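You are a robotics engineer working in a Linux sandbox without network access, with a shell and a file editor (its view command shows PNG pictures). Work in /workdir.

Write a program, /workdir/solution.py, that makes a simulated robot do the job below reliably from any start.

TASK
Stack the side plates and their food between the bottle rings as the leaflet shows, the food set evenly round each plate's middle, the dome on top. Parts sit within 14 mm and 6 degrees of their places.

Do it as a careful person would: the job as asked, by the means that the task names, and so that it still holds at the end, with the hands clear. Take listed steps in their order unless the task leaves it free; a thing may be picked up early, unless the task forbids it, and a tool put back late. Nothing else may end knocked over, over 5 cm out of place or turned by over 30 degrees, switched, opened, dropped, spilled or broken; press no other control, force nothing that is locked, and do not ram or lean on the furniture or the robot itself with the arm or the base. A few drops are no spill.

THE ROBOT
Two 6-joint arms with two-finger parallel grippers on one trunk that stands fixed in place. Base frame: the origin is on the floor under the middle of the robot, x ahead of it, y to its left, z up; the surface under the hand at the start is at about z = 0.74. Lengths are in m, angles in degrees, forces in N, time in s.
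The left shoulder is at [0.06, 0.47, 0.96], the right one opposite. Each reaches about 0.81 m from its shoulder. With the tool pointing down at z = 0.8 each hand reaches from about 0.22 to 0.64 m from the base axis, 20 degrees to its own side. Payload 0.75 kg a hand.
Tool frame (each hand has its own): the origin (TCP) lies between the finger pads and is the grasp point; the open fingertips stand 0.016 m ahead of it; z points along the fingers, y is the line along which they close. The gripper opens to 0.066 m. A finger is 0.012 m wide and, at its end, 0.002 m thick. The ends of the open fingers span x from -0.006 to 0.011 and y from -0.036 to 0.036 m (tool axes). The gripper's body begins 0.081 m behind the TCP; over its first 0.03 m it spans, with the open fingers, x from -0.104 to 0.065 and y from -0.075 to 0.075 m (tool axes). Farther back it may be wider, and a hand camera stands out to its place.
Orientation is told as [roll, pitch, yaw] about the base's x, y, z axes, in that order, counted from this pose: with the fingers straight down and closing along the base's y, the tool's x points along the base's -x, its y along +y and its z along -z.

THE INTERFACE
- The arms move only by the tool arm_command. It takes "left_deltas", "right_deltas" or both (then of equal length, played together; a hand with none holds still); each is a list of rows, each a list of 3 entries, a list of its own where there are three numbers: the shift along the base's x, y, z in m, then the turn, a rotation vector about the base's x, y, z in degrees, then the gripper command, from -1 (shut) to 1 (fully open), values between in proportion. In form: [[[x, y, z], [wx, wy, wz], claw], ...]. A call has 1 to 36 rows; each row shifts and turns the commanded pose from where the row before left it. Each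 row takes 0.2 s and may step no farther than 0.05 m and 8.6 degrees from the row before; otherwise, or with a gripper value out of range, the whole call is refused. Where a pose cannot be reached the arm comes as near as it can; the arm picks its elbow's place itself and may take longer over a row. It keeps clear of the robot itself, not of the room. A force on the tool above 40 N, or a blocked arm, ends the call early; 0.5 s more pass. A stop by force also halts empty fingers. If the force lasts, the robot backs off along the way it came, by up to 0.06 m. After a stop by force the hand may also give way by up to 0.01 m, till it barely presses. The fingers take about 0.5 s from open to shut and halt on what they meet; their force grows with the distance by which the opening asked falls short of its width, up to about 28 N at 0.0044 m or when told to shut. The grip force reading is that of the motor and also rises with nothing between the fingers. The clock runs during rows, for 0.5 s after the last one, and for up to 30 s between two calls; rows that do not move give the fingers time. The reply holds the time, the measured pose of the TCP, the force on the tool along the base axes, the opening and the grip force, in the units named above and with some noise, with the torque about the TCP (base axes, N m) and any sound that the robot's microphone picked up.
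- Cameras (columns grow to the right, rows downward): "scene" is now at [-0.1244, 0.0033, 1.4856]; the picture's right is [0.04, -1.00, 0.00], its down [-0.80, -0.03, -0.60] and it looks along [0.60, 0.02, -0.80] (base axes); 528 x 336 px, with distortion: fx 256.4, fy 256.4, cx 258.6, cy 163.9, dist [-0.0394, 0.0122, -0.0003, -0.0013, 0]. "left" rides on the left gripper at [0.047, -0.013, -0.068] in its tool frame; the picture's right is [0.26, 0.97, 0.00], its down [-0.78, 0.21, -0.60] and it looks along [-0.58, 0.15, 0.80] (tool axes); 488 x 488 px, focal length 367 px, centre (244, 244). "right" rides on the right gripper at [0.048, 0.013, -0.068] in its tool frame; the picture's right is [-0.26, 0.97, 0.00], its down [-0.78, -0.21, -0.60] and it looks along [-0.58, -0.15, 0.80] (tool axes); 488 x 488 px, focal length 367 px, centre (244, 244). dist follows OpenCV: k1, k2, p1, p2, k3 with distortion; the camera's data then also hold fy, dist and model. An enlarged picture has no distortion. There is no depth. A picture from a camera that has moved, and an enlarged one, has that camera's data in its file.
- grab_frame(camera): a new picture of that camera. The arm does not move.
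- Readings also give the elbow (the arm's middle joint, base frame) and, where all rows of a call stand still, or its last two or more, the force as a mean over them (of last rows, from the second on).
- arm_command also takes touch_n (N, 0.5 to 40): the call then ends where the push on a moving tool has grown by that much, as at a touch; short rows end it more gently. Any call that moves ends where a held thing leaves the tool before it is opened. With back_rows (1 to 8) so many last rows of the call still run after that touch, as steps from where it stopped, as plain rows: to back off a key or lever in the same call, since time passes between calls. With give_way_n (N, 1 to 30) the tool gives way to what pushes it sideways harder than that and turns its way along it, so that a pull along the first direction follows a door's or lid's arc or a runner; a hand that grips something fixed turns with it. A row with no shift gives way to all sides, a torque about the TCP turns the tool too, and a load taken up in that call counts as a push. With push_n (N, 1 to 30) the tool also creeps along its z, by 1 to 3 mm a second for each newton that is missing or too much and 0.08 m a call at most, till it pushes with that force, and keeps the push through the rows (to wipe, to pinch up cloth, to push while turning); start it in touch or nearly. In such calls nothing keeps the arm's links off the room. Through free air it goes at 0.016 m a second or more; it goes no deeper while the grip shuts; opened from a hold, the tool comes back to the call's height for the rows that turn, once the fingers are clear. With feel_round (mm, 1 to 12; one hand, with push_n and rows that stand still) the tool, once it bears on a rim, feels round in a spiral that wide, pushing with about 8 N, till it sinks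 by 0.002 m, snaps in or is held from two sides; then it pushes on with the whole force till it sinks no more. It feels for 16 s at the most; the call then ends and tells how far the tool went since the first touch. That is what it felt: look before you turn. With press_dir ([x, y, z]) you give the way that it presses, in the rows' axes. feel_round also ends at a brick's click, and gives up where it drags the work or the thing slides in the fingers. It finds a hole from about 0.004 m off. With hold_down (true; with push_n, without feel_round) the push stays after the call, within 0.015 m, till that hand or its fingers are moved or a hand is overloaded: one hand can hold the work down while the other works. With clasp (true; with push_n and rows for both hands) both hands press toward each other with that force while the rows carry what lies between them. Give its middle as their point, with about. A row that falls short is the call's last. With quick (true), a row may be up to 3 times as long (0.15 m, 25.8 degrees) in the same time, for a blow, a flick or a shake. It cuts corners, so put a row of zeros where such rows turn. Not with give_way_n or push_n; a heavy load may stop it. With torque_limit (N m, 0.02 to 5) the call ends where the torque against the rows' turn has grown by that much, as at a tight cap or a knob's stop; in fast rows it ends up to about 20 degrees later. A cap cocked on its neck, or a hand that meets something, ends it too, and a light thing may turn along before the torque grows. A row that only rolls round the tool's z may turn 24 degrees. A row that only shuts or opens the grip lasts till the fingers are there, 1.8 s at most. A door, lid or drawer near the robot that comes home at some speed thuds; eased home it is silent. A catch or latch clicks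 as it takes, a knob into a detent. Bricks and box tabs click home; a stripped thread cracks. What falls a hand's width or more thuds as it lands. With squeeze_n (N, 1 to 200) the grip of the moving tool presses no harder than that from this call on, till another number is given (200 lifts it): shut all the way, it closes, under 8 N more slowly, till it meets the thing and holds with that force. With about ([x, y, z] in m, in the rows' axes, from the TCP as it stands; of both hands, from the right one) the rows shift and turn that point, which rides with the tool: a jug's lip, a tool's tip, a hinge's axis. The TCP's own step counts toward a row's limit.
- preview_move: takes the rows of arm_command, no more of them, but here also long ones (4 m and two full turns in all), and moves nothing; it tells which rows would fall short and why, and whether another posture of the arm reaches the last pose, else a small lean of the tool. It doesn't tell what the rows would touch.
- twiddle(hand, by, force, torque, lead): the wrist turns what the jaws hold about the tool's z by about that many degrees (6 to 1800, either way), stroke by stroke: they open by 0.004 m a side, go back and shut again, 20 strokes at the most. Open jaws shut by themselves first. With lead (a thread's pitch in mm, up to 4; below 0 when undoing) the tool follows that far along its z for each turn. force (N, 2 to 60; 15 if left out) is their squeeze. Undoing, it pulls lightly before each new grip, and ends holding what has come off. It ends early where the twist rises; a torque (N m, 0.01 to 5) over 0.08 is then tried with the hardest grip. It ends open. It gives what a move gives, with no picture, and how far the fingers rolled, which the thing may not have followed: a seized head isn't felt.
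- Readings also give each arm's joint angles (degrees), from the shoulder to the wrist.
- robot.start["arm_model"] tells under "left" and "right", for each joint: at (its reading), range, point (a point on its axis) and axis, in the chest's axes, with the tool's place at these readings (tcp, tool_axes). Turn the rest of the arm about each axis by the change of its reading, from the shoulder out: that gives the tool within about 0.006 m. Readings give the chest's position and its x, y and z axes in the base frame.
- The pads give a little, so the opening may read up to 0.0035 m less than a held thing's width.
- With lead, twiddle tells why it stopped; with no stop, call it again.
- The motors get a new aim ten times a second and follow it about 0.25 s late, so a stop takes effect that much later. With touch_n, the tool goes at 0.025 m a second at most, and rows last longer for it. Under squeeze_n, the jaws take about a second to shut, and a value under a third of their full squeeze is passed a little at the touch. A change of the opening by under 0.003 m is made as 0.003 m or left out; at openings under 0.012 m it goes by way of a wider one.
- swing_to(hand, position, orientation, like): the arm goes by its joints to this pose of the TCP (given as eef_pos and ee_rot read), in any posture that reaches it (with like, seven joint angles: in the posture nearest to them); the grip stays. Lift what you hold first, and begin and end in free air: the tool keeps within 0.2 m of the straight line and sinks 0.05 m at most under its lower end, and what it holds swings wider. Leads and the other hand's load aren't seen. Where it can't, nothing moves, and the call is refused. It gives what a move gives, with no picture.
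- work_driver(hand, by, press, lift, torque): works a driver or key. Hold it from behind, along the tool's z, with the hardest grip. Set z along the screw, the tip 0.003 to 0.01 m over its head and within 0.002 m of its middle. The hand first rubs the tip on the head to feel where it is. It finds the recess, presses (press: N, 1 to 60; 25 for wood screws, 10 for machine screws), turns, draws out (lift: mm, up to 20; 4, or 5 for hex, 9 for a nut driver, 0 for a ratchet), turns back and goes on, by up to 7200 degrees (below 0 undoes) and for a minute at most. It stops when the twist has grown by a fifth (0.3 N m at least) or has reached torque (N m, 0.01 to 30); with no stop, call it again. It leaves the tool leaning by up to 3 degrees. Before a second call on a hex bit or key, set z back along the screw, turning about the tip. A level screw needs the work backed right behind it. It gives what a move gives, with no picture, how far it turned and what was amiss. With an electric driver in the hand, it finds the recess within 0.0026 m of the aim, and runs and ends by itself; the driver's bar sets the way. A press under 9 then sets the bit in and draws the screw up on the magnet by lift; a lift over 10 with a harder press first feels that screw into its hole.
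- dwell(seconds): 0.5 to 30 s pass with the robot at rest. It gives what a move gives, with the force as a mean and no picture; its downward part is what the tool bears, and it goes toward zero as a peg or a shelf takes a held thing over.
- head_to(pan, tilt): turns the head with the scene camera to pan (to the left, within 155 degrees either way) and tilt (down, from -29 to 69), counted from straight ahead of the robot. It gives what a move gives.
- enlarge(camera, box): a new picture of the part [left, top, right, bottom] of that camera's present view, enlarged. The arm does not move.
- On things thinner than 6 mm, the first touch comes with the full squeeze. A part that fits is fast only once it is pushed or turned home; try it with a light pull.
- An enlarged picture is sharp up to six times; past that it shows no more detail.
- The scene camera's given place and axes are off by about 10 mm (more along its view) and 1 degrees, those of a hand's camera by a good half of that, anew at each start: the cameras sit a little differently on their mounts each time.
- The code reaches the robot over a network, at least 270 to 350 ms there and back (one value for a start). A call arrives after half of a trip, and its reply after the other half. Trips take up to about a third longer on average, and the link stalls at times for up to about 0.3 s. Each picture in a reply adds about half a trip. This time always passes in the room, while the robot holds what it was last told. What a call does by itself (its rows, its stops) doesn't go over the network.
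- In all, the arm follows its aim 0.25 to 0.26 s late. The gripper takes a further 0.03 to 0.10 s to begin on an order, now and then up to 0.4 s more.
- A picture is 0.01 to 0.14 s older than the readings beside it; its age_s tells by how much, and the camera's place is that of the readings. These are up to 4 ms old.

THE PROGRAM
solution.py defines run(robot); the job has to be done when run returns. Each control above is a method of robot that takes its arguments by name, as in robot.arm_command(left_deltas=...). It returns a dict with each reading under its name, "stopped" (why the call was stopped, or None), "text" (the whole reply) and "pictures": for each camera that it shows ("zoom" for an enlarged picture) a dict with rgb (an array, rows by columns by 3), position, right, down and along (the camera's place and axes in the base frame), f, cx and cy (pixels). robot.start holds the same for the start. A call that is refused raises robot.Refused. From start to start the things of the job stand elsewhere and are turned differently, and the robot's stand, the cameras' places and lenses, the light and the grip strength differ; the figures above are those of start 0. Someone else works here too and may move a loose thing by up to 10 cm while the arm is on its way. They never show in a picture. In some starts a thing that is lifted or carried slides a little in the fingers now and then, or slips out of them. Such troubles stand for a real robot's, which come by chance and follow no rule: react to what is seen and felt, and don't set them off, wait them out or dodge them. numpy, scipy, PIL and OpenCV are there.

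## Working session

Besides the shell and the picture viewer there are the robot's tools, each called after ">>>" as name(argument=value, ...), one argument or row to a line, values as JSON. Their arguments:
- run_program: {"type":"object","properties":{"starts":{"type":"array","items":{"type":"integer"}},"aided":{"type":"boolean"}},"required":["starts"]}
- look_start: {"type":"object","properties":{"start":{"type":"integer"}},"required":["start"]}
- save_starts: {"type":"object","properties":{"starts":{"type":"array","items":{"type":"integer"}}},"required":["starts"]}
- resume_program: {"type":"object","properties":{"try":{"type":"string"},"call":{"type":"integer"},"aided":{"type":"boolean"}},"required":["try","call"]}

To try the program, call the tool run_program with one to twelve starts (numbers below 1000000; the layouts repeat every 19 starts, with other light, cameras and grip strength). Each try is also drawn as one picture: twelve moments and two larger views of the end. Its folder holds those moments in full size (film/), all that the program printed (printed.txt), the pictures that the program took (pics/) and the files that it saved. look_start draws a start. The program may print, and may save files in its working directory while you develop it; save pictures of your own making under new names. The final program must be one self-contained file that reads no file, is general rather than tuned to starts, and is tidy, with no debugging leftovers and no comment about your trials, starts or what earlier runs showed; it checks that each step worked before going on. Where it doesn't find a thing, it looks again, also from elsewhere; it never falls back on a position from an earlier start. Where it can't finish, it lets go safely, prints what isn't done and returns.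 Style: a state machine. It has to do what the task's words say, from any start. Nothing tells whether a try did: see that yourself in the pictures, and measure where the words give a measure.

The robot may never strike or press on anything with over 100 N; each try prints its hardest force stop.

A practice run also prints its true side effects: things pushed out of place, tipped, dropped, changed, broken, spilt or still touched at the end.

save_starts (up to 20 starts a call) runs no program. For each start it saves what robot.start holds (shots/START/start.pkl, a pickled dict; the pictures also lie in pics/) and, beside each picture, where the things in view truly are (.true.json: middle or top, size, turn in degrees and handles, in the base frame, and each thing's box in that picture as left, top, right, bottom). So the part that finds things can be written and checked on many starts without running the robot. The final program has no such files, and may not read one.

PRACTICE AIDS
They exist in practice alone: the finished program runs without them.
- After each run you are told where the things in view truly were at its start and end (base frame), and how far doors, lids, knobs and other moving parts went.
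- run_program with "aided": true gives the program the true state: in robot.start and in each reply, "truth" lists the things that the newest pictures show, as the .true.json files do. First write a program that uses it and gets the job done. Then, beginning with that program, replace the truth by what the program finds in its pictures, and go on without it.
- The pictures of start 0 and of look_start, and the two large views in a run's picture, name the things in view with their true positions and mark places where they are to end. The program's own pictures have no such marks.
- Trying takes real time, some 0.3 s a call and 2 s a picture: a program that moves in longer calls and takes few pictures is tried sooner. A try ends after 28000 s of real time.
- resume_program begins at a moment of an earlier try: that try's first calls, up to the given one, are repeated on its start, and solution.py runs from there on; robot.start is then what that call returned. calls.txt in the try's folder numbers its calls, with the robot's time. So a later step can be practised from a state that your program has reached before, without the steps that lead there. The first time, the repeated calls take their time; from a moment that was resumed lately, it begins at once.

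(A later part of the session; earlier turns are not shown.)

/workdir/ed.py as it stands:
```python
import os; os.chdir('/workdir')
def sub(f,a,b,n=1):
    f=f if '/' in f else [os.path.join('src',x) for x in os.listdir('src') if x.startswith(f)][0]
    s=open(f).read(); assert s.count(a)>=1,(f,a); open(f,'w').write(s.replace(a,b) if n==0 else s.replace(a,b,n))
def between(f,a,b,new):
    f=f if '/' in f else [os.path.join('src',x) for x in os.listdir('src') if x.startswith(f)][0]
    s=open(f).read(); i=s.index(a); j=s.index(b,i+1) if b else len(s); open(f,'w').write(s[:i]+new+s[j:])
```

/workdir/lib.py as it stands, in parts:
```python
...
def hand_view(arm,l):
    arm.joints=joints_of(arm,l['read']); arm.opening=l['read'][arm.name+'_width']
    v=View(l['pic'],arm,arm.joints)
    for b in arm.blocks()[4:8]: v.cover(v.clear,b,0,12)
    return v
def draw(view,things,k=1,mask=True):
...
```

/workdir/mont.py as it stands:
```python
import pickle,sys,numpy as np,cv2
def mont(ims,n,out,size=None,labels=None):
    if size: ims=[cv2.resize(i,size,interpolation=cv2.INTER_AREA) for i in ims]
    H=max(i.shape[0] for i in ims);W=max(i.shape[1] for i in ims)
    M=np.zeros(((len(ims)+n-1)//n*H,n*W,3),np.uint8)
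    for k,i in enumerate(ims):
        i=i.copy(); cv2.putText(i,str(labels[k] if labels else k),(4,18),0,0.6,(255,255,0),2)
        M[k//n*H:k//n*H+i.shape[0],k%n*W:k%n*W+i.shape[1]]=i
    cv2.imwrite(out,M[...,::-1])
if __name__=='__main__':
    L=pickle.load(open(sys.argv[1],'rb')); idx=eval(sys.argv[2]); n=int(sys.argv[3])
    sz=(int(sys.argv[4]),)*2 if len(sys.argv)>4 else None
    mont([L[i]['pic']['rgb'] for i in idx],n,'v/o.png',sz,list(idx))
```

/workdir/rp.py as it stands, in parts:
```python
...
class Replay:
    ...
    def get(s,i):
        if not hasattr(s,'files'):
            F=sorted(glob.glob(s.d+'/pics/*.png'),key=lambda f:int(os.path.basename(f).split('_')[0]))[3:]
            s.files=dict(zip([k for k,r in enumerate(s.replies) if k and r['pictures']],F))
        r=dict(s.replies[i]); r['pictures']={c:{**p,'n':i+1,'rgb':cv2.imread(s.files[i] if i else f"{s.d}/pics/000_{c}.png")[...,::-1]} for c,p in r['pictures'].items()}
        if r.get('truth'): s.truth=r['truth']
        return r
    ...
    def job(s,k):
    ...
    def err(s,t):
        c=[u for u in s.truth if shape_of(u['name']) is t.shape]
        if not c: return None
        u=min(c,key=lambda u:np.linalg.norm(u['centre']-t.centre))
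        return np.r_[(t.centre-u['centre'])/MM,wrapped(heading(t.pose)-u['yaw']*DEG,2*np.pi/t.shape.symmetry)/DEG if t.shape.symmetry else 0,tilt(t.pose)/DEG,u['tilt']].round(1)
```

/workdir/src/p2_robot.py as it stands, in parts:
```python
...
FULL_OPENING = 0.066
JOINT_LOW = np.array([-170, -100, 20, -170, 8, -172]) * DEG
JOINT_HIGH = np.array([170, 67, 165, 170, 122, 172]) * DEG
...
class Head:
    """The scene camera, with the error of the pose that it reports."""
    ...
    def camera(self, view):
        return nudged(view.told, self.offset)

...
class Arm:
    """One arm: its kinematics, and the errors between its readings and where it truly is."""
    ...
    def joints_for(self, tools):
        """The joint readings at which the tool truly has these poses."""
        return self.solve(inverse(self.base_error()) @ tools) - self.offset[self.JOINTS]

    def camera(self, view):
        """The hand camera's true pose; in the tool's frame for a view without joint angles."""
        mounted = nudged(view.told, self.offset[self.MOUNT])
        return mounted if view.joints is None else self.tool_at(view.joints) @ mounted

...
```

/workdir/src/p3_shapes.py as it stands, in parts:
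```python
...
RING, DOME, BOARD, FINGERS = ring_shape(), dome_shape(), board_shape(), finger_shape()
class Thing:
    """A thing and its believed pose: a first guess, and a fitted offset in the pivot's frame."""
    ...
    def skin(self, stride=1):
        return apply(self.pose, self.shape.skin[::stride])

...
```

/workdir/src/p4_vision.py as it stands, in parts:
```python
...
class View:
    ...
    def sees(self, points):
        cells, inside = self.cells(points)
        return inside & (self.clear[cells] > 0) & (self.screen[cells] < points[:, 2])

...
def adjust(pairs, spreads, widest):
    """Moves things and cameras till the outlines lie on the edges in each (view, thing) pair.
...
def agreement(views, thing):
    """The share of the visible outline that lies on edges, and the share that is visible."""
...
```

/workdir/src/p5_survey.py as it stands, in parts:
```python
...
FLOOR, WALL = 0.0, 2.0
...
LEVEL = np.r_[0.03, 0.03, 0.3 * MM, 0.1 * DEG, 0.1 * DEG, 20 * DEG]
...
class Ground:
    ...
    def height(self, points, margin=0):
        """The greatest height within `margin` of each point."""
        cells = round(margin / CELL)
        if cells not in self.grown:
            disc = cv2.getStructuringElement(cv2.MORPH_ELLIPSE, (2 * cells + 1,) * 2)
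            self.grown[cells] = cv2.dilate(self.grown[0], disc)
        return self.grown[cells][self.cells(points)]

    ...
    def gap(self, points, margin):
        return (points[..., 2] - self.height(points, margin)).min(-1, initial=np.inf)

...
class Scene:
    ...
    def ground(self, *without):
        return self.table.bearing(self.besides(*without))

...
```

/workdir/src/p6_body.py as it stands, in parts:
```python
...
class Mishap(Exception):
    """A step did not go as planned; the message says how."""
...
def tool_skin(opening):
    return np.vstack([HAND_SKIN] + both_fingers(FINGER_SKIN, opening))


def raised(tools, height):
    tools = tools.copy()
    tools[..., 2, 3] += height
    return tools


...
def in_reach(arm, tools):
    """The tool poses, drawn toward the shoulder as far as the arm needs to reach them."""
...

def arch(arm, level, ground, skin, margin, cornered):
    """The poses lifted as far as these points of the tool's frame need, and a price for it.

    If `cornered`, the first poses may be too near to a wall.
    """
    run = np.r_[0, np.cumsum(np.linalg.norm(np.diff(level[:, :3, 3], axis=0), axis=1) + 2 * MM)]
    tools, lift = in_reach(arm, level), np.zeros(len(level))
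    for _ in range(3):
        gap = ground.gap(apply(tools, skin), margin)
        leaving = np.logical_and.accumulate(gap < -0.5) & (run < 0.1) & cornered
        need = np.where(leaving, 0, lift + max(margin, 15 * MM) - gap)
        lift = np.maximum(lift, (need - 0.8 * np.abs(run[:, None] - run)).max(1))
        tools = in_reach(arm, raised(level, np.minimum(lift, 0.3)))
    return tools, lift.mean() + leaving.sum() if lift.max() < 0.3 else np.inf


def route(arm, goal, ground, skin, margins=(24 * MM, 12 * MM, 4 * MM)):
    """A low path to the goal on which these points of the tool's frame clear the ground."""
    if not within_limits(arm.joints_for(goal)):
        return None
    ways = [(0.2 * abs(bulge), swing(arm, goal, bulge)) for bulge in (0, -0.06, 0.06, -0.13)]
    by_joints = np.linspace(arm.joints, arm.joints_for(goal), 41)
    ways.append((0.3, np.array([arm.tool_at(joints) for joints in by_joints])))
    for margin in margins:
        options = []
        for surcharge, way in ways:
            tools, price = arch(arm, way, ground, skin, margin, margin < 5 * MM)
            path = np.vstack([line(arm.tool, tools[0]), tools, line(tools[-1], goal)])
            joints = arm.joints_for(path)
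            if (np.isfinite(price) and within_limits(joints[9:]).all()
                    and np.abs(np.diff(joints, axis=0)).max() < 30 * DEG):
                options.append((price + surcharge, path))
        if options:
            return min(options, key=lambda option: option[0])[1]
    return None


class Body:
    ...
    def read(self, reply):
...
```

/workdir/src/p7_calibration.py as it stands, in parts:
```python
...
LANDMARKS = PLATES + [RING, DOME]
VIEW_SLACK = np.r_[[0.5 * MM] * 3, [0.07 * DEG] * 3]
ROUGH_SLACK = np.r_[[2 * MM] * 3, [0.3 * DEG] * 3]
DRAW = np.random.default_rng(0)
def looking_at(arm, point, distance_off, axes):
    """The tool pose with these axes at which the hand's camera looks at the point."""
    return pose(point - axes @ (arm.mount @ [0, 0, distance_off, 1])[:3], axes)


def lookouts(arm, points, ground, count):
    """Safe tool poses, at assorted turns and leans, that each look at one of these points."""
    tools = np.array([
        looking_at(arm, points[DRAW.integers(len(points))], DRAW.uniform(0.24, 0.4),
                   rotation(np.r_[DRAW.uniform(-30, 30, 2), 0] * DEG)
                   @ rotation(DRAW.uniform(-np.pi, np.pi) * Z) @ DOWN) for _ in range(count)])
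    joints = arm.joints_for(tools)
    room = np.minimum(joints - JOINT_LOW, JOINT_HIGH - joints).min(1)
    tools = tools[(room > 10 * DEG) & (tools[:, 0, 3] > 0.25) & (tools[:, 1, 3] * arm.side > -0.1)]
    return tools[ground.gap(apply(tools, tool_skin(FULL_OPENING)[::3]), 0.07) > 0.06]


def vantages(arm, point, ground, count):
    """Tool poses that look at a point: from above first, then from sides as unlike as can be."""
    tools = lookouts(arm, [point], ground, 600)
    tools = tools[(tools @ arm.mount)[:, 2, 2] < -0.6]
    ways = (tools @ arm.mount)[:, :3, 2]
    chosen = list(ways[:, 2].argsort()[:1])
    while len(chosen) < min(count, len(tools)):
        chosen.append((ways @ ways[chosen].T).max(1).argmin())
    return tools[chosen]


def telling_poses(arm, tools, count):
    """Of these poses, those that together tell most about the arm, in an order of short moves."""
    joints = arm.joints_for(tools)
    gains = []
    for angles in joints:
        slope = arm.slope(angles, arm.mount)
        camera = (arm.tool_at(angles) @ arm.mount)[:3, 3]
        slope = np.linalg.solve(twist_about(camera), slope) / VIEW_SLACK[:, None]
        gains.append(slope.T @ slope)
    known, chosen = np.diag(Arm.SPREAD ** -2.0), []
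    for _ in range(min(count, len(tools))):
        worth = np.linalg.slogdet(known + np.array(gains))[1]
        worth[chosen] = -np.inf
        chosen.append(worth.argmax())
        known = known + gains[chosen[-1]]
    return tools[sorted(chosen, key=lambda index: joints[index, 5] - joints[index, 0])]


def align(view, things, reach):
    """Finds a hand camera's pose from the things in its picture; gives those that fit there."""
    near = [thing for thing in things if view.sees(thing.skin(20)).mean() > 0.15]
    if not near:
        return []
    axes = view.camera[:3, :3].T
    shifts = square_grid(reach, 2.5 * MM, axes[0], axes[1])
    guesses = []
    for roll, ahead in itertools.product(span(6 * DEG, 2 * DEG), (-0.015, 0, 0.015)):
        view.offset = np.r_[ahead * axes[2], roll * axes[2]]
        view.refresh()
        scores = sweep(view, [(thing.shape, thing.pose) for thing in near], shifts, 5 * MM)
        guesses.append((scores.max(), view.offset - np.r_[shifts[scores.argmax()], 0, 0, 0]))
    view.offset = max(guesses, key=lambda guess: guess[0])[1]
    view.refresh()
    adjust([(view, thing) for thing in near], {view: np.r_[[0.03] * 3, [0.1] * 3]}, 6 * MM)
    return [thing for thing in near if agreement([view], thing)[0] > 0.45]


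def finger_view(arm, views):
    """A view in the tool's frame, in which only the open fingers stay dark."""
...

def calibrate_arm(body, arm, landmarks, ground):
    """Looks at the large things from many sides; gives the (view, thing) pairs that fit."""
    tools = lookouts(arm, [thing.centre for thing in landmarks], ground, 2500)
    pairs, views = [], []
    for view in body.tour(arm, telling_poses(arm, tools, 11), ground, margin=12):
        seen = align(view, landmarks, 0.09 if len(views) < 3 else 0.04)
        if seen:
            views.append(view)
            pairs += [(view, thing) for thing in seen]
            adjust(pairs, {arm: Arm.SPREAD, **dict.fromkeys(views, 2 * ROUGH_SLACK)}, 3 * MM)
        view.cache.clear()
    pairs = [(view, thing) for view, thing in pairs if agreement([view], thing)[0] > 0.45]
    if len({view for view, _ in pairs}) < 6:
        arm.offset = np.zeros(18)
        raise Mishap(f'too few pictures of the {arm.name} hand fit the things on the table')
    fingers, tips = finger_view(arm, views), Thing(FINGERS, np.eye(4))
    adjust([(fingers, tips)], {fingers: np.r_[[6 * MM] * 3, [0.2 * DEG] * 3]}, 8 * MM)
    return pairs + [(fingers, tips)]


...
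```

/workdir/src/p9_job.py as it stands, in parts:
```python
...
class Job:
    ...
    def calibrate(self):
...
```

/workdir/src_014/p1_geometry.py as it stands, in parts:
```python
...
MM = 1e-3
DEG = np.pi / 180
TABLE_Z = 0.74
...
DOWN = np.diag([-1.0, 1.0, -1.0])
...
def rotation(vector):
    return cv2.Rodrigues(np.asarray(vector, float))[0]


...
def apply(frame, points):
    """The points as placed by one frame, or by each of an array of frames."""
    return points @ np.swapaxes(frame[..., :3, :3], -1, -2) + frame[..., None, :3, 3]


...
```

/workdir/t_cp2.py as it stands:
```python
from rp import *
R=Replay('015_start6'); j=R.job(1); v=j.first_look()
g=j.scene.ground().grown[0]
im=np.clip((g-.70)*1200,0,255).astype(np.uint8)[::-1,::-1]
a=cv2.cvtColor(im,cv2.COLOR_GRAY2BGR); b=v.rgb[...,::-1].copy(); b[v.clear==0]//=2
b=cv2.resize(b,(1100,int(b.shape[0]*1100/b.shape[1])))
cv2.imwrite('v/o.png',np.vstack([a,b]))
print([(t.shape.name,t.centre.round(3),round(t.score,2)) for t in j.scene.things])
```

View /workdir/v/o.png

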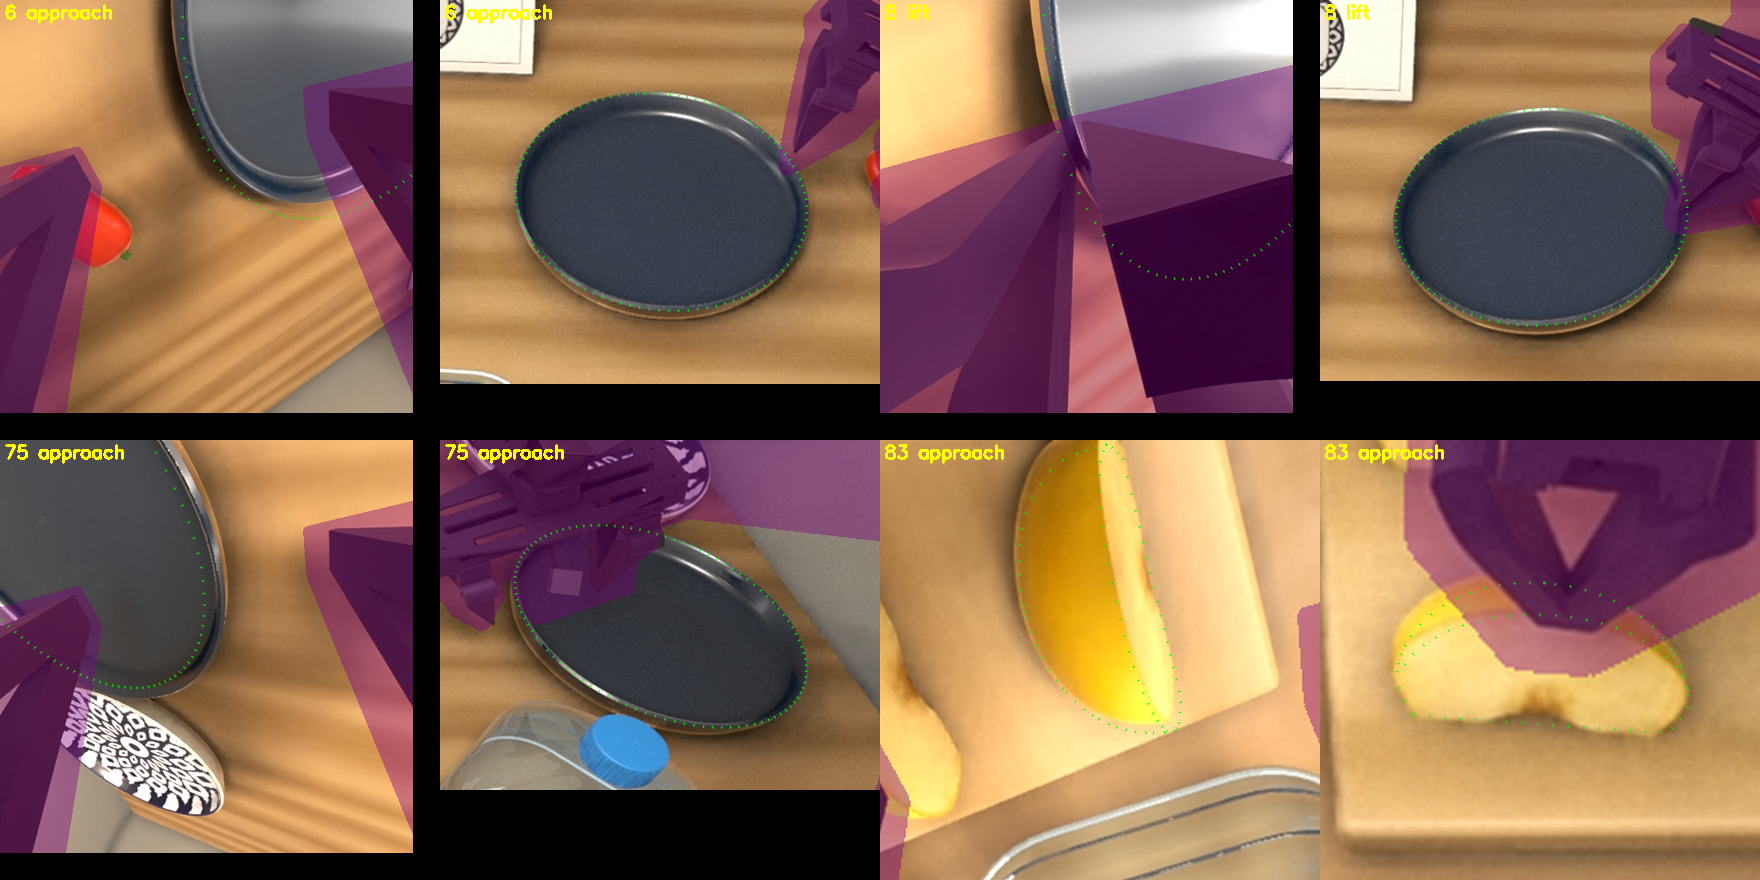

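```bash
cd /workdir && cat > t_c5.py <<'E'
from rp import *
import lib
R=Replay(sys.argv[1]); k=int(sys.argv[2]); j=R.job(k); b=j.body
def tour(arm,tools,ground,**o):
    while True:
        nxt=next((r for r in R.replies[R.i:] if r['call'] in('grab_frame','enlarge')),None)
        if nxt['call']!='grab_frame' or nxt['kw']['camera']!=arm.name: return
        yield b.hand_view(arm,**o)
b.tour=tour; j.park=lambda:None
old=lib.adjust_all; keep={}
def aa(body,pairs):
    keep['pairs']=pairs; print('head before',b.head.offset/np.r_[[MM]*3,[DEG]*3]); old(body,pairs)
lib.adjust_all=aa
j.calibrate(); pairs=keep['pairs']
print('head',(b.head.offset/np.r_[[MM]*3,[DEG]*3]).round(1))
for a in b.arms: print(a.name,(a.offset/np.r_[[DEG]*6,[MM]*3,[DEG]*3,[MM]*3,[DEG]*3]).round(1))
V=list(dict.fromkeys(v for v,_ in pairs)); ims=[]
for v in V:
    T=[t for w,t in pairs if w is v]
    print(getattr(v.rig,'name','head'),(v.offset/np.r_[[MM]*3,[DEG]*3]).round(1),' '.join('%s %.2f/%.2f'%(t.shape.name[:4],*agreement([v],t)) for t in T))
    if v.rig is not b.head: ims.append(draw(v,T))
mont(ims,6,'v/o.png',(320,320))
E
python3 t_c5.py 016_start49 4
```

```text
head before [-1.8028 -0.437  22.3015  0.5685 -0.227  -0.0985]
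head [-2.2 -4.  27.   0.2  0.1  0. ]
left [ 0.3  0.1 -0.  -0.1  1.5 -1.1  0.8  2.5  1.7  0.   0.1  0.  -2.5  3.  -1.2 -0.1  0.4 -0.2]
right [ 1.1  0.6 -0.6 -2.  -0.4 -2.8 -0.5 -0.8 -3.3 -0.8  0.   0.1 -9.9  1.2  0.3  0.   1.   0.2]
head [0. 0. 0. 0. 0. 0.] pale 0.96/1.00 navy 0.90/1.00 patt 0.85/1.00 bott 0.94/1.00 bott 0.92/1.00 dome 0.80/1.00
left [ 0.2  0.2  0.2  0.   0.  -0. ] pale 0.89/0.21 bott 0.91/1.00 bott 0.94/0.43
left [-0.1 -0.1 -0.4  0.  -0.   0. ] pale 0.89/0.19 bott 0.83/1.00 bott 0.93/0.25
left [-0.4  0.3  0.4  0.   0.1 -0. ] bott 0.89/0.95 bott 0.84/0.15
left [ 0.3 -0.6 -0.2 -0.  -0.  -0. ] pale 0.96/1.00 navy 0.74/0.14 bott 0.94/0.44
left [ 0.4 -0.1 -0.3  0.   0.  -0. ] pale 0.94/0.87 bott 0.91/0.23 bott 0.94/0.43
left [-0.5  0.2  0.2 -0.1  0.  -0. ] pale 0.93/0.35 navy 0.89/0.83 patt 0.87/0.54 bott 0.94/1.00
left [-0.4 -0.2  0.  -0.   0.   0. ] pale 0.94/0.47 bott 0.91/0.24 bott 0.92/0.93
left [-0.4  0.8  0.2  0.   0.  -0. ] pale 0.93/0.36 bott 0.94/1.00 bott 0.93/0.84
left [ 0.4 -0.5 -0.   0.  -0.   0.1] pale 0.92/0.67 navy 0.90/0.86 patt 0.91/1.00 bott 0.91/0.34 dome 0.67/1.00
left [ 0.2 -0.5 -0.2 -0.  -0.   0. ] pale 0.93/0.37 bott 0.90/0.18 bott 0.89/0.91
left [ 0.3  0.5  0.   0.   0.  -0. ] bott 0.93/1.00 bott 0.92/0.31
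left [-0.7  0.6 -0.  -0.  -0.  -0. ] open 0.85/0.47
right [ 1.  -1.  -5.4 -0.7 -0.4 -0.1] bott 0.46/0.42 bott 0.36/0.97
right [-1.3  1.2  0.2  0.1  0.2  0. ] bott 0.91/1.00
right [ 0.   2.  -0.1  0.3  0.   0.1] dome 0.76/0.96
right [ 0.  -0.4  0.4  0.1  0.  -0.1] pale 0.92/0.56 navy 0.92/0.83
right [ 1.  -0.6  0.1  0.1  0.  -0.1] pale 0.94/0.51 navy 0.85/0.91 patt 0.83/0.60
right [-0.7 -0.2  2.1 -0.2  0.   0.1] pale 0.91/0.54 navy 0.88/0.70 patt 0.82/0.26 bott 0.89/0.39 bott 0.95/0.72
right [ 0.7 -1.3  1.3 -0.2 -0.   0.1] navy 0.91/0.69 patt 0.86/1.00
right [ 1.5 -0.2  0.4  0.1 -0.3  0.1] patt 0.79/0.52 dome 0.81/1.00
right [-2.1  0.4  0.8  0.1  0.2  0. ] dome 0.83/1.00
right [-0.1  0.7  0.3 -0.   0.  -0. ] open 0.54/0.47
```

View /workdir/v/o.png

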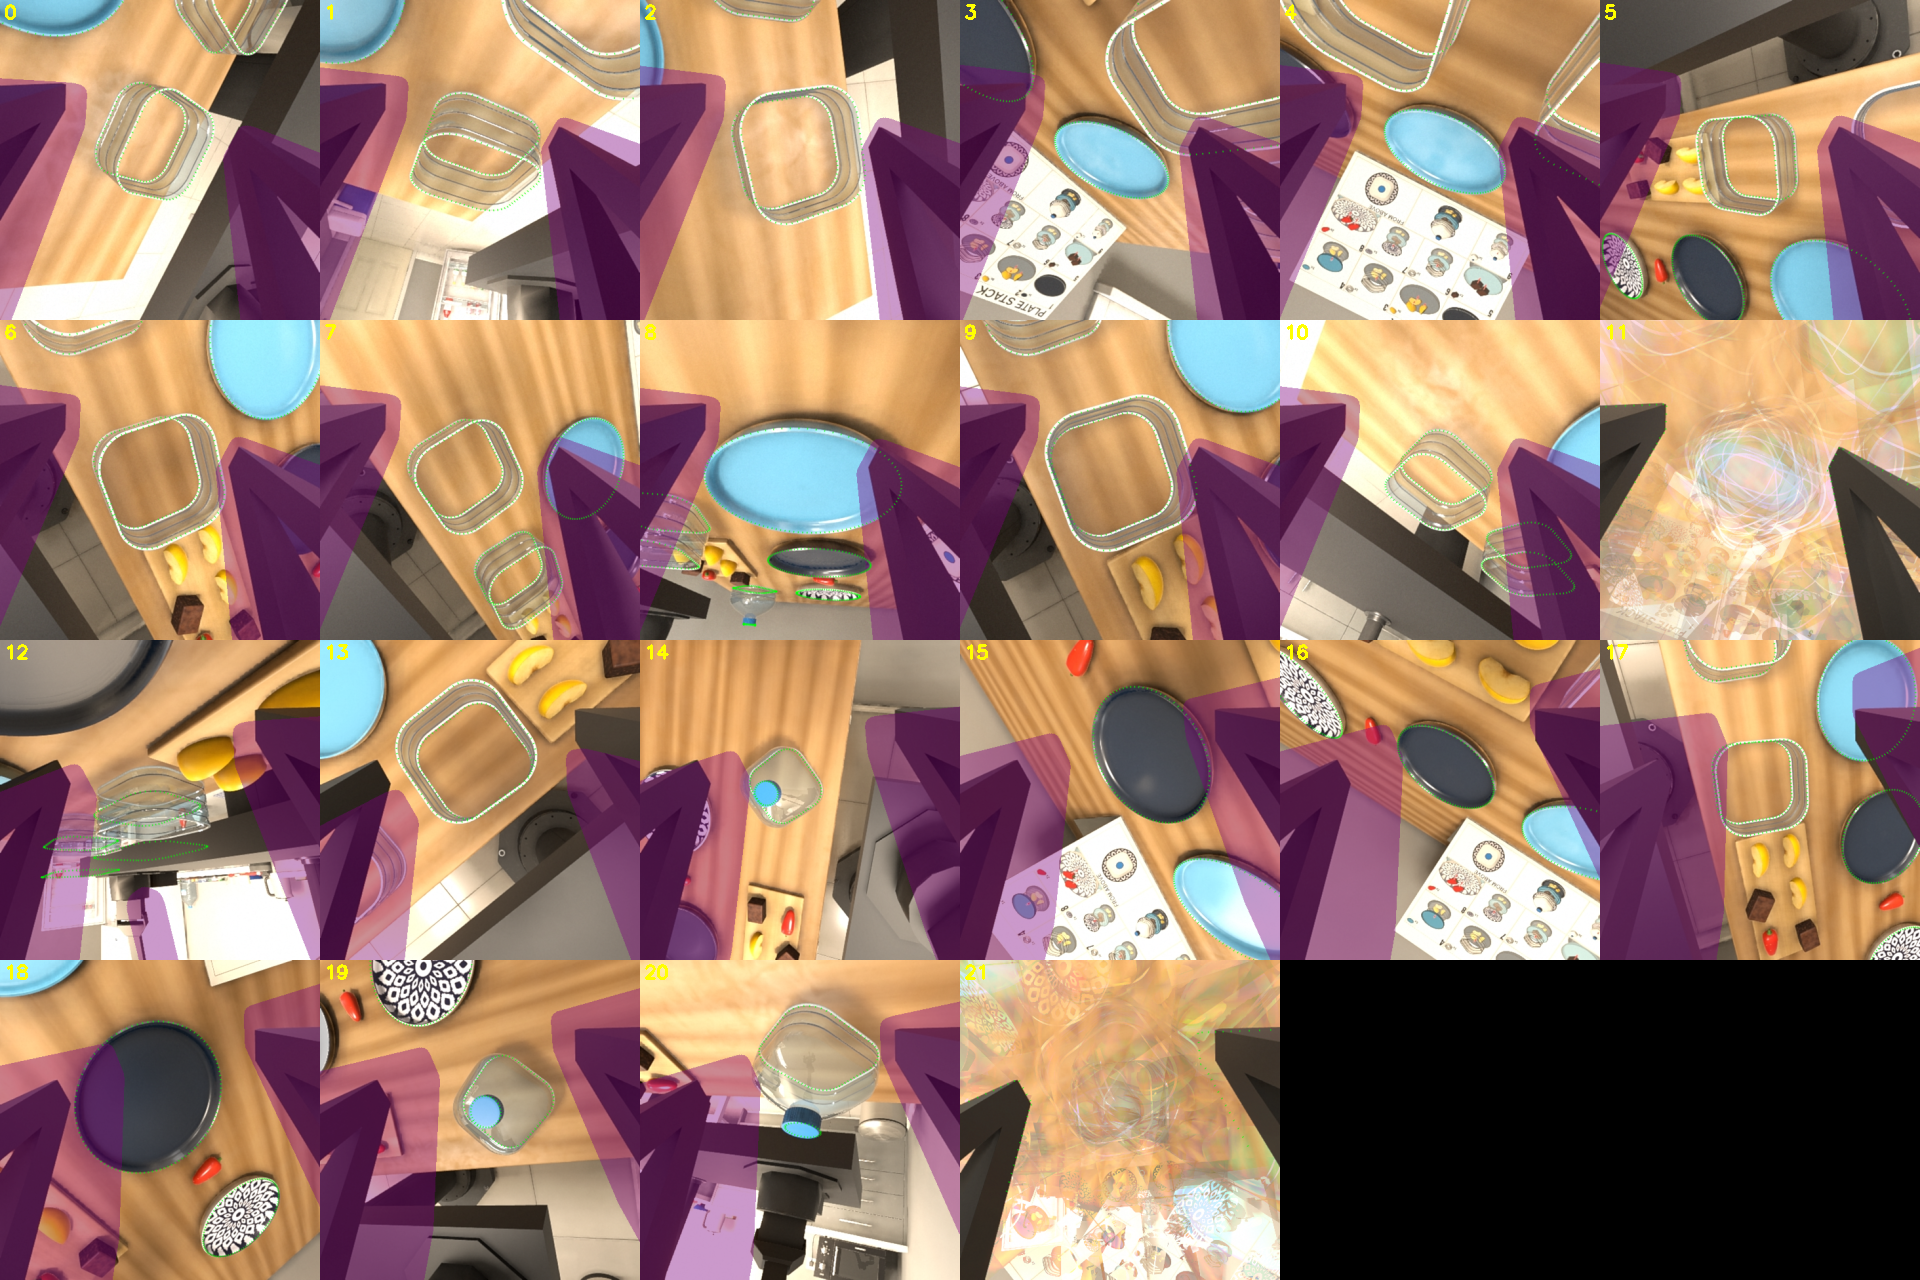

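```bash
cd /workdir && python3 - <<'E'
from ed import *
between('p7','def lookouts','def telling_poses','''def lookouts(arm, points, ground, count):
    """Safe tool poses, at assorted turns and leans, that each look down at one of these points."""
    tools = np.array([
        looking_at(arm, points[DRAW.integers(len(points))], DRAW.uniform(0.24, 0.4),
                   rotation(np.r_[DRAW.uniform(-30, 30, 2), 0] * DEG)
                   @ rotation(DRAW.uniform(-np.pi, np.pi) * Z) @ DOWN) for _ in range(count)])
    joints = arm.joints_for(tools)
    room = np.minimum(joints - JOINT_LOW, JOINT_HIGH - joints).min(1)
    tools = tools[(room > 10 * DEG) & (tools[:, 0, 3] > 0.25) & (tools[:, 1, 3] * arm.side > -0.1)
                  & ((tools @ arm.mount)[:, 2, 2] < -0.6)]
    return tools[ground.gap(apply(tools, tool_skin(FULL_OPENING)[::3]), 0.07) > 0.06]


def vantages(arm, point, ground, count):
    """Tool poses that look at a point: from above first, then from sides as unlike as can be."""
    tools = lookouts(arm, [point], ground, 600)
    ways = (tools @ arm.mount)[:, :3, 2]
    chosen = list(ways[:, 2].argsort()[:1])
    while len(chosen) < min(count, len(tools)):
        chosen.append((ways @ ways[chosen].T).max(1).argmin())
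    return tools[chosen]


''')
sub('p7','''    return [thing for thing in near if agreement([view], thing)[0] > 0.45]


def finger_view''','''    scores = {thing: agreement([view], thing)[0] for thing in near}
    return [thing for thing in near if scores[thing] > 0.45 and max(scores.values()) > 0.65]


def finger_view''')
between('p7','def calibrate_arm',None,'''def straying(view):
    """How far a view lies from where the model of its arm puts it, as a share of the slack."""
    return np.linalg.norm(view.offset / ROUGH_SLACK)


def fit_arm(arm, pairs):
    """Fits the arm's errors to (view, thing) pairs; gives those whose views agree."""
    while pairs:
        views = [view for view, _ in pairs]
        adjust(pairs, {arm: Arm.SPREAD, **dict.fromkeys(views, 2 * ROUGH_SLACK)}, 3 * MM)
        worst = max(views, key=straying)
        if straying(worst) < 2.5:
            break
        pairs = [(view, thing) for view, thing in pairs if view is not worst]
    return pairs


def calibrate_arm(body, arm, landmarks, ground):
    """Looks at the large things from many sides; gives the (view, thing) pairs that fit."""
    tools = lookouts(arm, [thing.centre for thing in landmarks], ground, 3000)
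    pairs, views = [], []
    for view in body.tour(arm, telling_poses(arm, tools, 11), ground, margin=12):
        seen = align(view, landmarks, 0.09 if len(views) < 4 else 0.04)
        if seen:
            views.append(view)
            pairs = fit_arm(arm, pairs + [(view, thing) for thing in seen])
        view.cache.clear()
    if len({view for view, _ in pairs}) < 7:
        raise Mishap(f'too few pictures of the {arm.name} hand fit the things on the table')
    fingers, tips = finger_view(arm, views), Thing(FINGERS, np.eye(4))
    adjust([(fingers, tips)], {fingers: np.r_[[6 * MM] * 3, [0.2 * DEG] * 3]}, 8 * MM)
    return pairs + [(fingers, tips)]


def adjust_all(body, pairs):
    """Fits both arms, the scene camera and the things to all the pictures at once."""
    rigs = {body.head: Head.SPREAD, **dict.fromkeys(body.arms, Arm.SPREAD)}
    things = {thing: LEVEL for _, thing in pairs if thing.shape is not FINGERS}
    views = [view for view, _ in pairs if view.rig is not body.head]
    for slack, widest in ((ROUGH_SLACK, 4 * MM), (VIEW_SLACK, 2 * MM)):
        adjust(pairs, {**rigs, **things, **dict.fromkeys(views, slack)}, widest)
''')
E
cat > t_c6.py <<'E'
from rp import *
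import lib
def one(d):
    R=Replay(d); k=max(i for i,n in enumerate(R.snaps) if n['state']=='calibrate'); j=R.job(k); b=j.body
    for a in b.arms: a.offset=np.zeros(18)
    b.head.offset=np.zeros(6); cnt={}
    def tour(arm,tools,ground,**o):
        while True:
            nxt=next((r for r in R.replies[R.i:] if r['call'] in('grab_frame','enlarge')),None)
            if nxt['call']!='grab_frame' or nxt['kw']['camera']!=arm.name: return
            cnt[arm.name]=cnt.get(arm.name,0)+1
            yield b.hand_view(arm,**o)
    b.tour=tour; j.park=lambda:None; keep={}
    def aa(body,pairs): keep['pairs']=pairs; OLD(body,pairs)
    lib.adjust_all=aa
    try: j.calibrate()
    except Mishap as e: print(d,e); return
    pairs=keep['pairs']; s=d+' hz%.0f '%(b.head.offset[2]/MM)
    for a in b.arms:
        V=list(dict.fromkeys(v for v,_ in pairs if v.rig is a))
        s+='| %d/%d stray %.2f fing %.2f minscore %.2f mount %s'%(len(V)-1,cnt[a.name],max(map(straying,V)),[agreement([v],t)[0] for v,t in pairs if v is V[-1]][0],min(max(agreement([v],t)[0] for w,t in pairs if w is v) for v in V[:-1]),(a.offset[12:15]/MM).round())
    R.truth=R.snaps[0]['truth']; E=np.array([R.err(t)[:2] for t in j.scene.things if t.shape in LANDMARKS and R.err(t) is not None]); E=E[np.abs(E).max(1)<25]
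    print(s,'spread',np.ptp(E,axis=0).round(),flush=True)
OLD=lib.adjust_all
for d in sys.argv[1:]: one(d)
E
(python3 t_c6.py 016_start49 016_start38 016_start42 016_start44 016_start45 016_start46 015_start4 015_start6 015_start8 > v/a1.txt 2>&1 &  python3 t_c6.py 015_start9 015_start12 015_start13 014_start0 014_start3 014_start5 014_start7 014_start10 014_start11 > v/a2.txt 2>&1; wait); cat v/a1.txt v/a2.txt; sed -i "s/015_start6/016_start49/" t_cp2.py; python3 t_cp2.py >/dev/null
```

```text
016_start49 hz21 | 11/11 stray 0.57 fing 0.85 minscore 0.89 mount [-3.  3. -1.]| 10/11 stray 0.47 fing 0.82 minscore 0.83 mount [-10.  -2.   8.] spread [4. 5.]
016_start38 hz-7 | 11/11 stray 0.63 fing 0.83 minscore 0.88 mount [ 2. -1.  5.]| 10/11 stray 0.37 fing 0.86 minscore 0.79 mount [-2. -5.  3.] spread [2. 3.]
016_start42 hz2 | 11/11 stray 0.55 fing 0.87 minscore 0.81 mount [-2. -1.  8.]| 11/11 stray 0.40 fing 0.89 minscore 0.85 mount [6. 2. 3.] spread [4. 5.]
016_start44 too few pictures of the left hand fit the things on the table
016_start45 hz-12 | 11/11 stray 0.62 fing 0.83 minscore 0.91 mount [ 1. -5. -7.]| 8/11 stray 0.40 fing 0.86 minscore 0.77 mount [-6.  4.  6.] spread [9. 5.]
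016_start46 too few pictures of the left hand fit the things on the table
015_start4 too few pictures of the left hand fit the things on the table
015_start6 too few pictures of the left hand fit the things on the table
015_start8 hz-7 | 10/10 stray 0.82 fing 0.86 minscore 0.90 mount [ 3.  1. -5.]| 10/10 stray 0.68 fing 0.87 minscore 0.81 mount [-3. -5.  0.] spread [2. 5.]
015_start9 too few pictures of the left hand fit the things on the table
015_start12 hz-0 | 10/10 stray 0.58 fing 0.85 minscore 0.91 mount [-3. -4.  2.]| 10/10 stray 0.41 fing 0.87 minscore 0.81 mount [ 3.  4. -7.] spread [1. 5.]
015_start13 hz-4 | 9/10 stray 0.61 fing 0.89 minscore 0.89 mount [  1.   5. -10.]| 10/10 stray 0.55 fing 0.87 minscore 0.74 mount [-7. -1. 12.] spread [4. 5.]
014_start0 hz1 | 9/10 stray 0.66 fing 0.84 minscore 0.89 mount [ 9.  4. -1.]| 10/10 stray 0.54 fing 0.87 minscore 0.77 mount [  2.   2. -11.] spread [2. 4.]
014_start3 hz5 | 10/10 stray 0.75 fing 0.82 minscore 0.87 mount [ 6. -9. -7.]| 10/10 stray 0.41 fing 0.88 minscore 0.85 mount [-4. -7. 12.] spread [2. 5.]
014_start5 too few pictures of the left hand fit the things on the table
014_start7 too few pictures of the left hand fit the things on the table
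014_start10 too few pictures of the left hand fit the things on the table
014_start11 too few pictures of the left hand fit the things on the table
```

View /workdir/v/o.png

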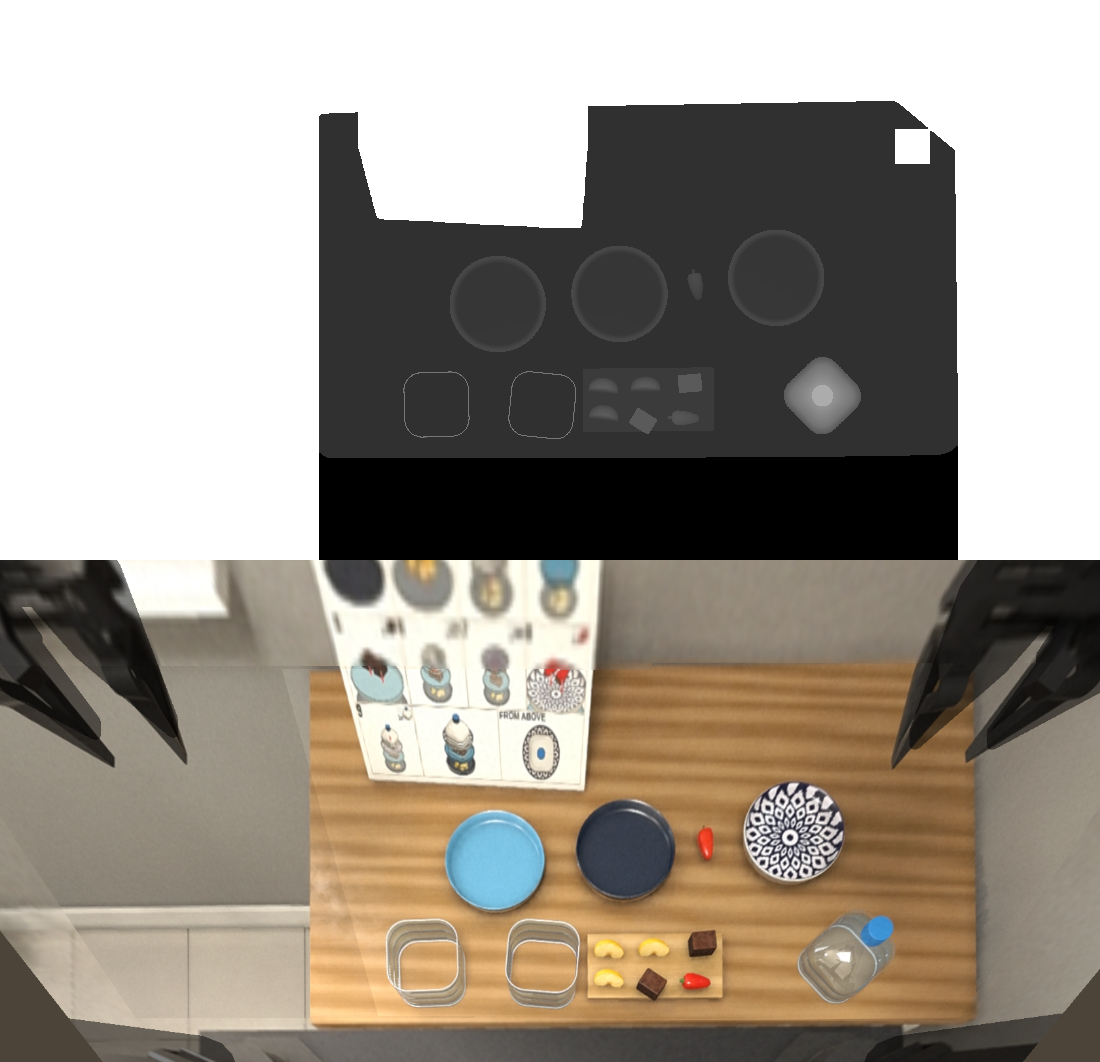

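```bash
cd /workdir && python3 - <<'E'
from ed import *
between('p6','def arch(','def route(','''def arch(arm, level, ground, skin, margin):
    """The poses lifted as far as these points of the tool's frame need, and a price for it.

    The first poses may be too near to a wall, as long as they come no nearer.
    """
    run = np.r_[0, np.cumsum(np.linalg.norm(np.diff(level[:, :3, 3], axis=0), axis=1) + 2 * MM)]
    tools, lift = in_reach(arm, level), np.zeros(len(level))
    for _ in range(3):
        points = apply(tools, skin)
        heights = ground.height(points, margin)
        walled = (heights == WALL).sum(1)
        leaving = np.logical_and.accumulate((walled > 0) & (walled < 1.1 * walled[0] + 3))
        heights[(heights == WALL) & leaving[:, None]] = TABLE_Z
        need = lift + max(margin, 15 * MM) - (points[..., 2] - heights).min(1)
        lift = np.maximum(lift, (need - 0.8 * np.abs(run[:, None] - run)).max(1))
        tools = in_reach(arm, raised(level, np.minimum(lift, 0.3)))
    return tools, lift.mean() + 0.02 * leaving.sum() if lift.max() < 0.3 else np.inf


''')
sub('p6','arch(arm, way, ground, skin, margin, margin < 5 * MM)','arch(arm, way, ground, skin, margin)')
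E
cat > t_c7.py <<'E'
from rp import *
import lib
old=lib.align
def al(view,things,reach):
    r=old(view,things,reach); print(view.rig.name,'%.2f'%view.camera[2,2],reach,(view.offset/np.r_[[MM]*3,[DEG]*3]).round(1),[(t.shape.name[:4],round(agreement([view],t)[0],2)) for t in things if view.sees(t.skin(20)).mean()>.15],len(r)); return r
lib.align=al
of=lib.fit_arm
def fa(arm,pairs):
    r=of(arm,pairs); print('     ',[round(straying(v),1) for v in dict.fromkeys(v for v,_ in pairs)],len({v for v,_ in r})); return r
lib.fit_arm=fa
exec(open('t_c6.py').read())
E
python3 t_c7.py 016_start44
```

```text
left -0.71 0.09 [16.4 23.7 -4.3 -2.3  2.8  1.4] [('pale', np.float64(0.9)), ('bott', np.float64(0.89)), ('bott', np.float64(0.94))] 3
      [np.float64(2.3)] 1
left -0.68 0.09 [ 2.7  8.3 -0.1  0.   0.1  0.2] [('bott', np.float64(0.93)), ('bott', np.float64(0.84))] 2
      [np.float64(2.6), np.float64(1.9)] 1
left -0.48 0.09 [ 3.  13.8  0.5 -0.9 -0.5  0.3] [('pale', np.float64(0.84)), ('bott', np.float64(0.9)), ('bott', np.float64(0.92))] 3
      [np.float64(3.4), np.float64(1.6)] 1
left -0.74 0.09 [ 0.9  3.6  0.2 -0.2  1.   0.3] [('pale', np.float64(0.94)), ('navy', np.float64(0.74)), ('bott', np.float64(0.89)), ('bott', np.float64(0.94))] 4
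      [np.float64(1.1), np.float64(1.8)] 2
left -0.55 0.04 [ 8.9  0.3  0.7 -0.4 -0.   0.6] [('pale', np.float64(0.92)), ('bott', np.float64(0.91)), ('bott', np.float64(0.96))] 3
      [np.float64(1.2), np.float64(1.6), np.float64(2.3)] 3
left -0.89 0.04 [10.9  0.9  4.2 -0.4  0.7 -1. ] [('pale', np.float64(0.94)), ('bott', np.float64(0.93)), ('bott', np.float64(0.87))] 3
      [np.float64(1.4), np.float64(1.3), np.float64(1.9), np.float64(2.4)] 4
left -0.57 0.04 [ 5.7 -1.6 -0.8 -0.9  0.1 -0.3] [('pale', np.float64(0.94)), ('navy', np.float64(0.87)), ('bott', np.float64(0.95)), ('bott', np.float64(0.92))] 4
      [np.float64(1.7), np.float64(1.3), np.float64(1.8), np.float64(1.8), np.float64(2.4)] 5
left -0.61 0.04 [ 3.3 -5.4  2.3 -0.4 -0.5 -0.2] [('pale', np.float64(0.95)), ('navy', np.float64(0.86)), ('patt', np.float64(0.87)), ('bott', np.float64(0.89))] 4
      [np.float64(2.3), np.float64(0.9), np.float64(1.7), np.float64(1.9), np.float64(2.0), np.float64(2.1)] 6
left -0.81 0.04 [-1.9 17.1 -0.9 -0.7 -0.9 -0.6] [('pale', np.float64(0.95)), ('navy', np.float64(0.9)), ('patt', np.float64(0.73)), ('bott', np.float64(0.91)), ('bott', np.float64(0.94))] 5
      [np.float64(2.3), np.float64(0.9), np.float64(1.7), np.float64(1.9), np.float64(2.0), np.float64(2.1), np.float64(4.3)] 6
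left -1.00 0.04 [ 4.2 13.8  5.3 -1.2 -0.2 -0.7] [('pale', np.float64(0.95)), ('bott', np.float64(0.92)), ('bott', np.float64(0.89))] 3
      [np.float64(2.3), np.float64(0.9), np.float64(1.7), np.float64(1.9), np.float64(2.0), np.float64(2.1), np.float64(3.9)] 6
left -0.62 0.04 [11.2 -1.  -2.1 -1.5  0.2 -0.5] [('pale', np.float64(0.95)), ('navy', np.float64(0.82)), ('bott', np.float64(0.91)), ('bott', np.float64(0.88)), ('dome', np.float64(0.66))] 5
      [np.float64(2.3), np.float64(0.9), np.float64(1.7), np.float64(1.9), np.float64(2.0), np.float64(2.1), np.float64(3.6)] 6
016_start44 too few pictures of the left hand fit the things on the table
```

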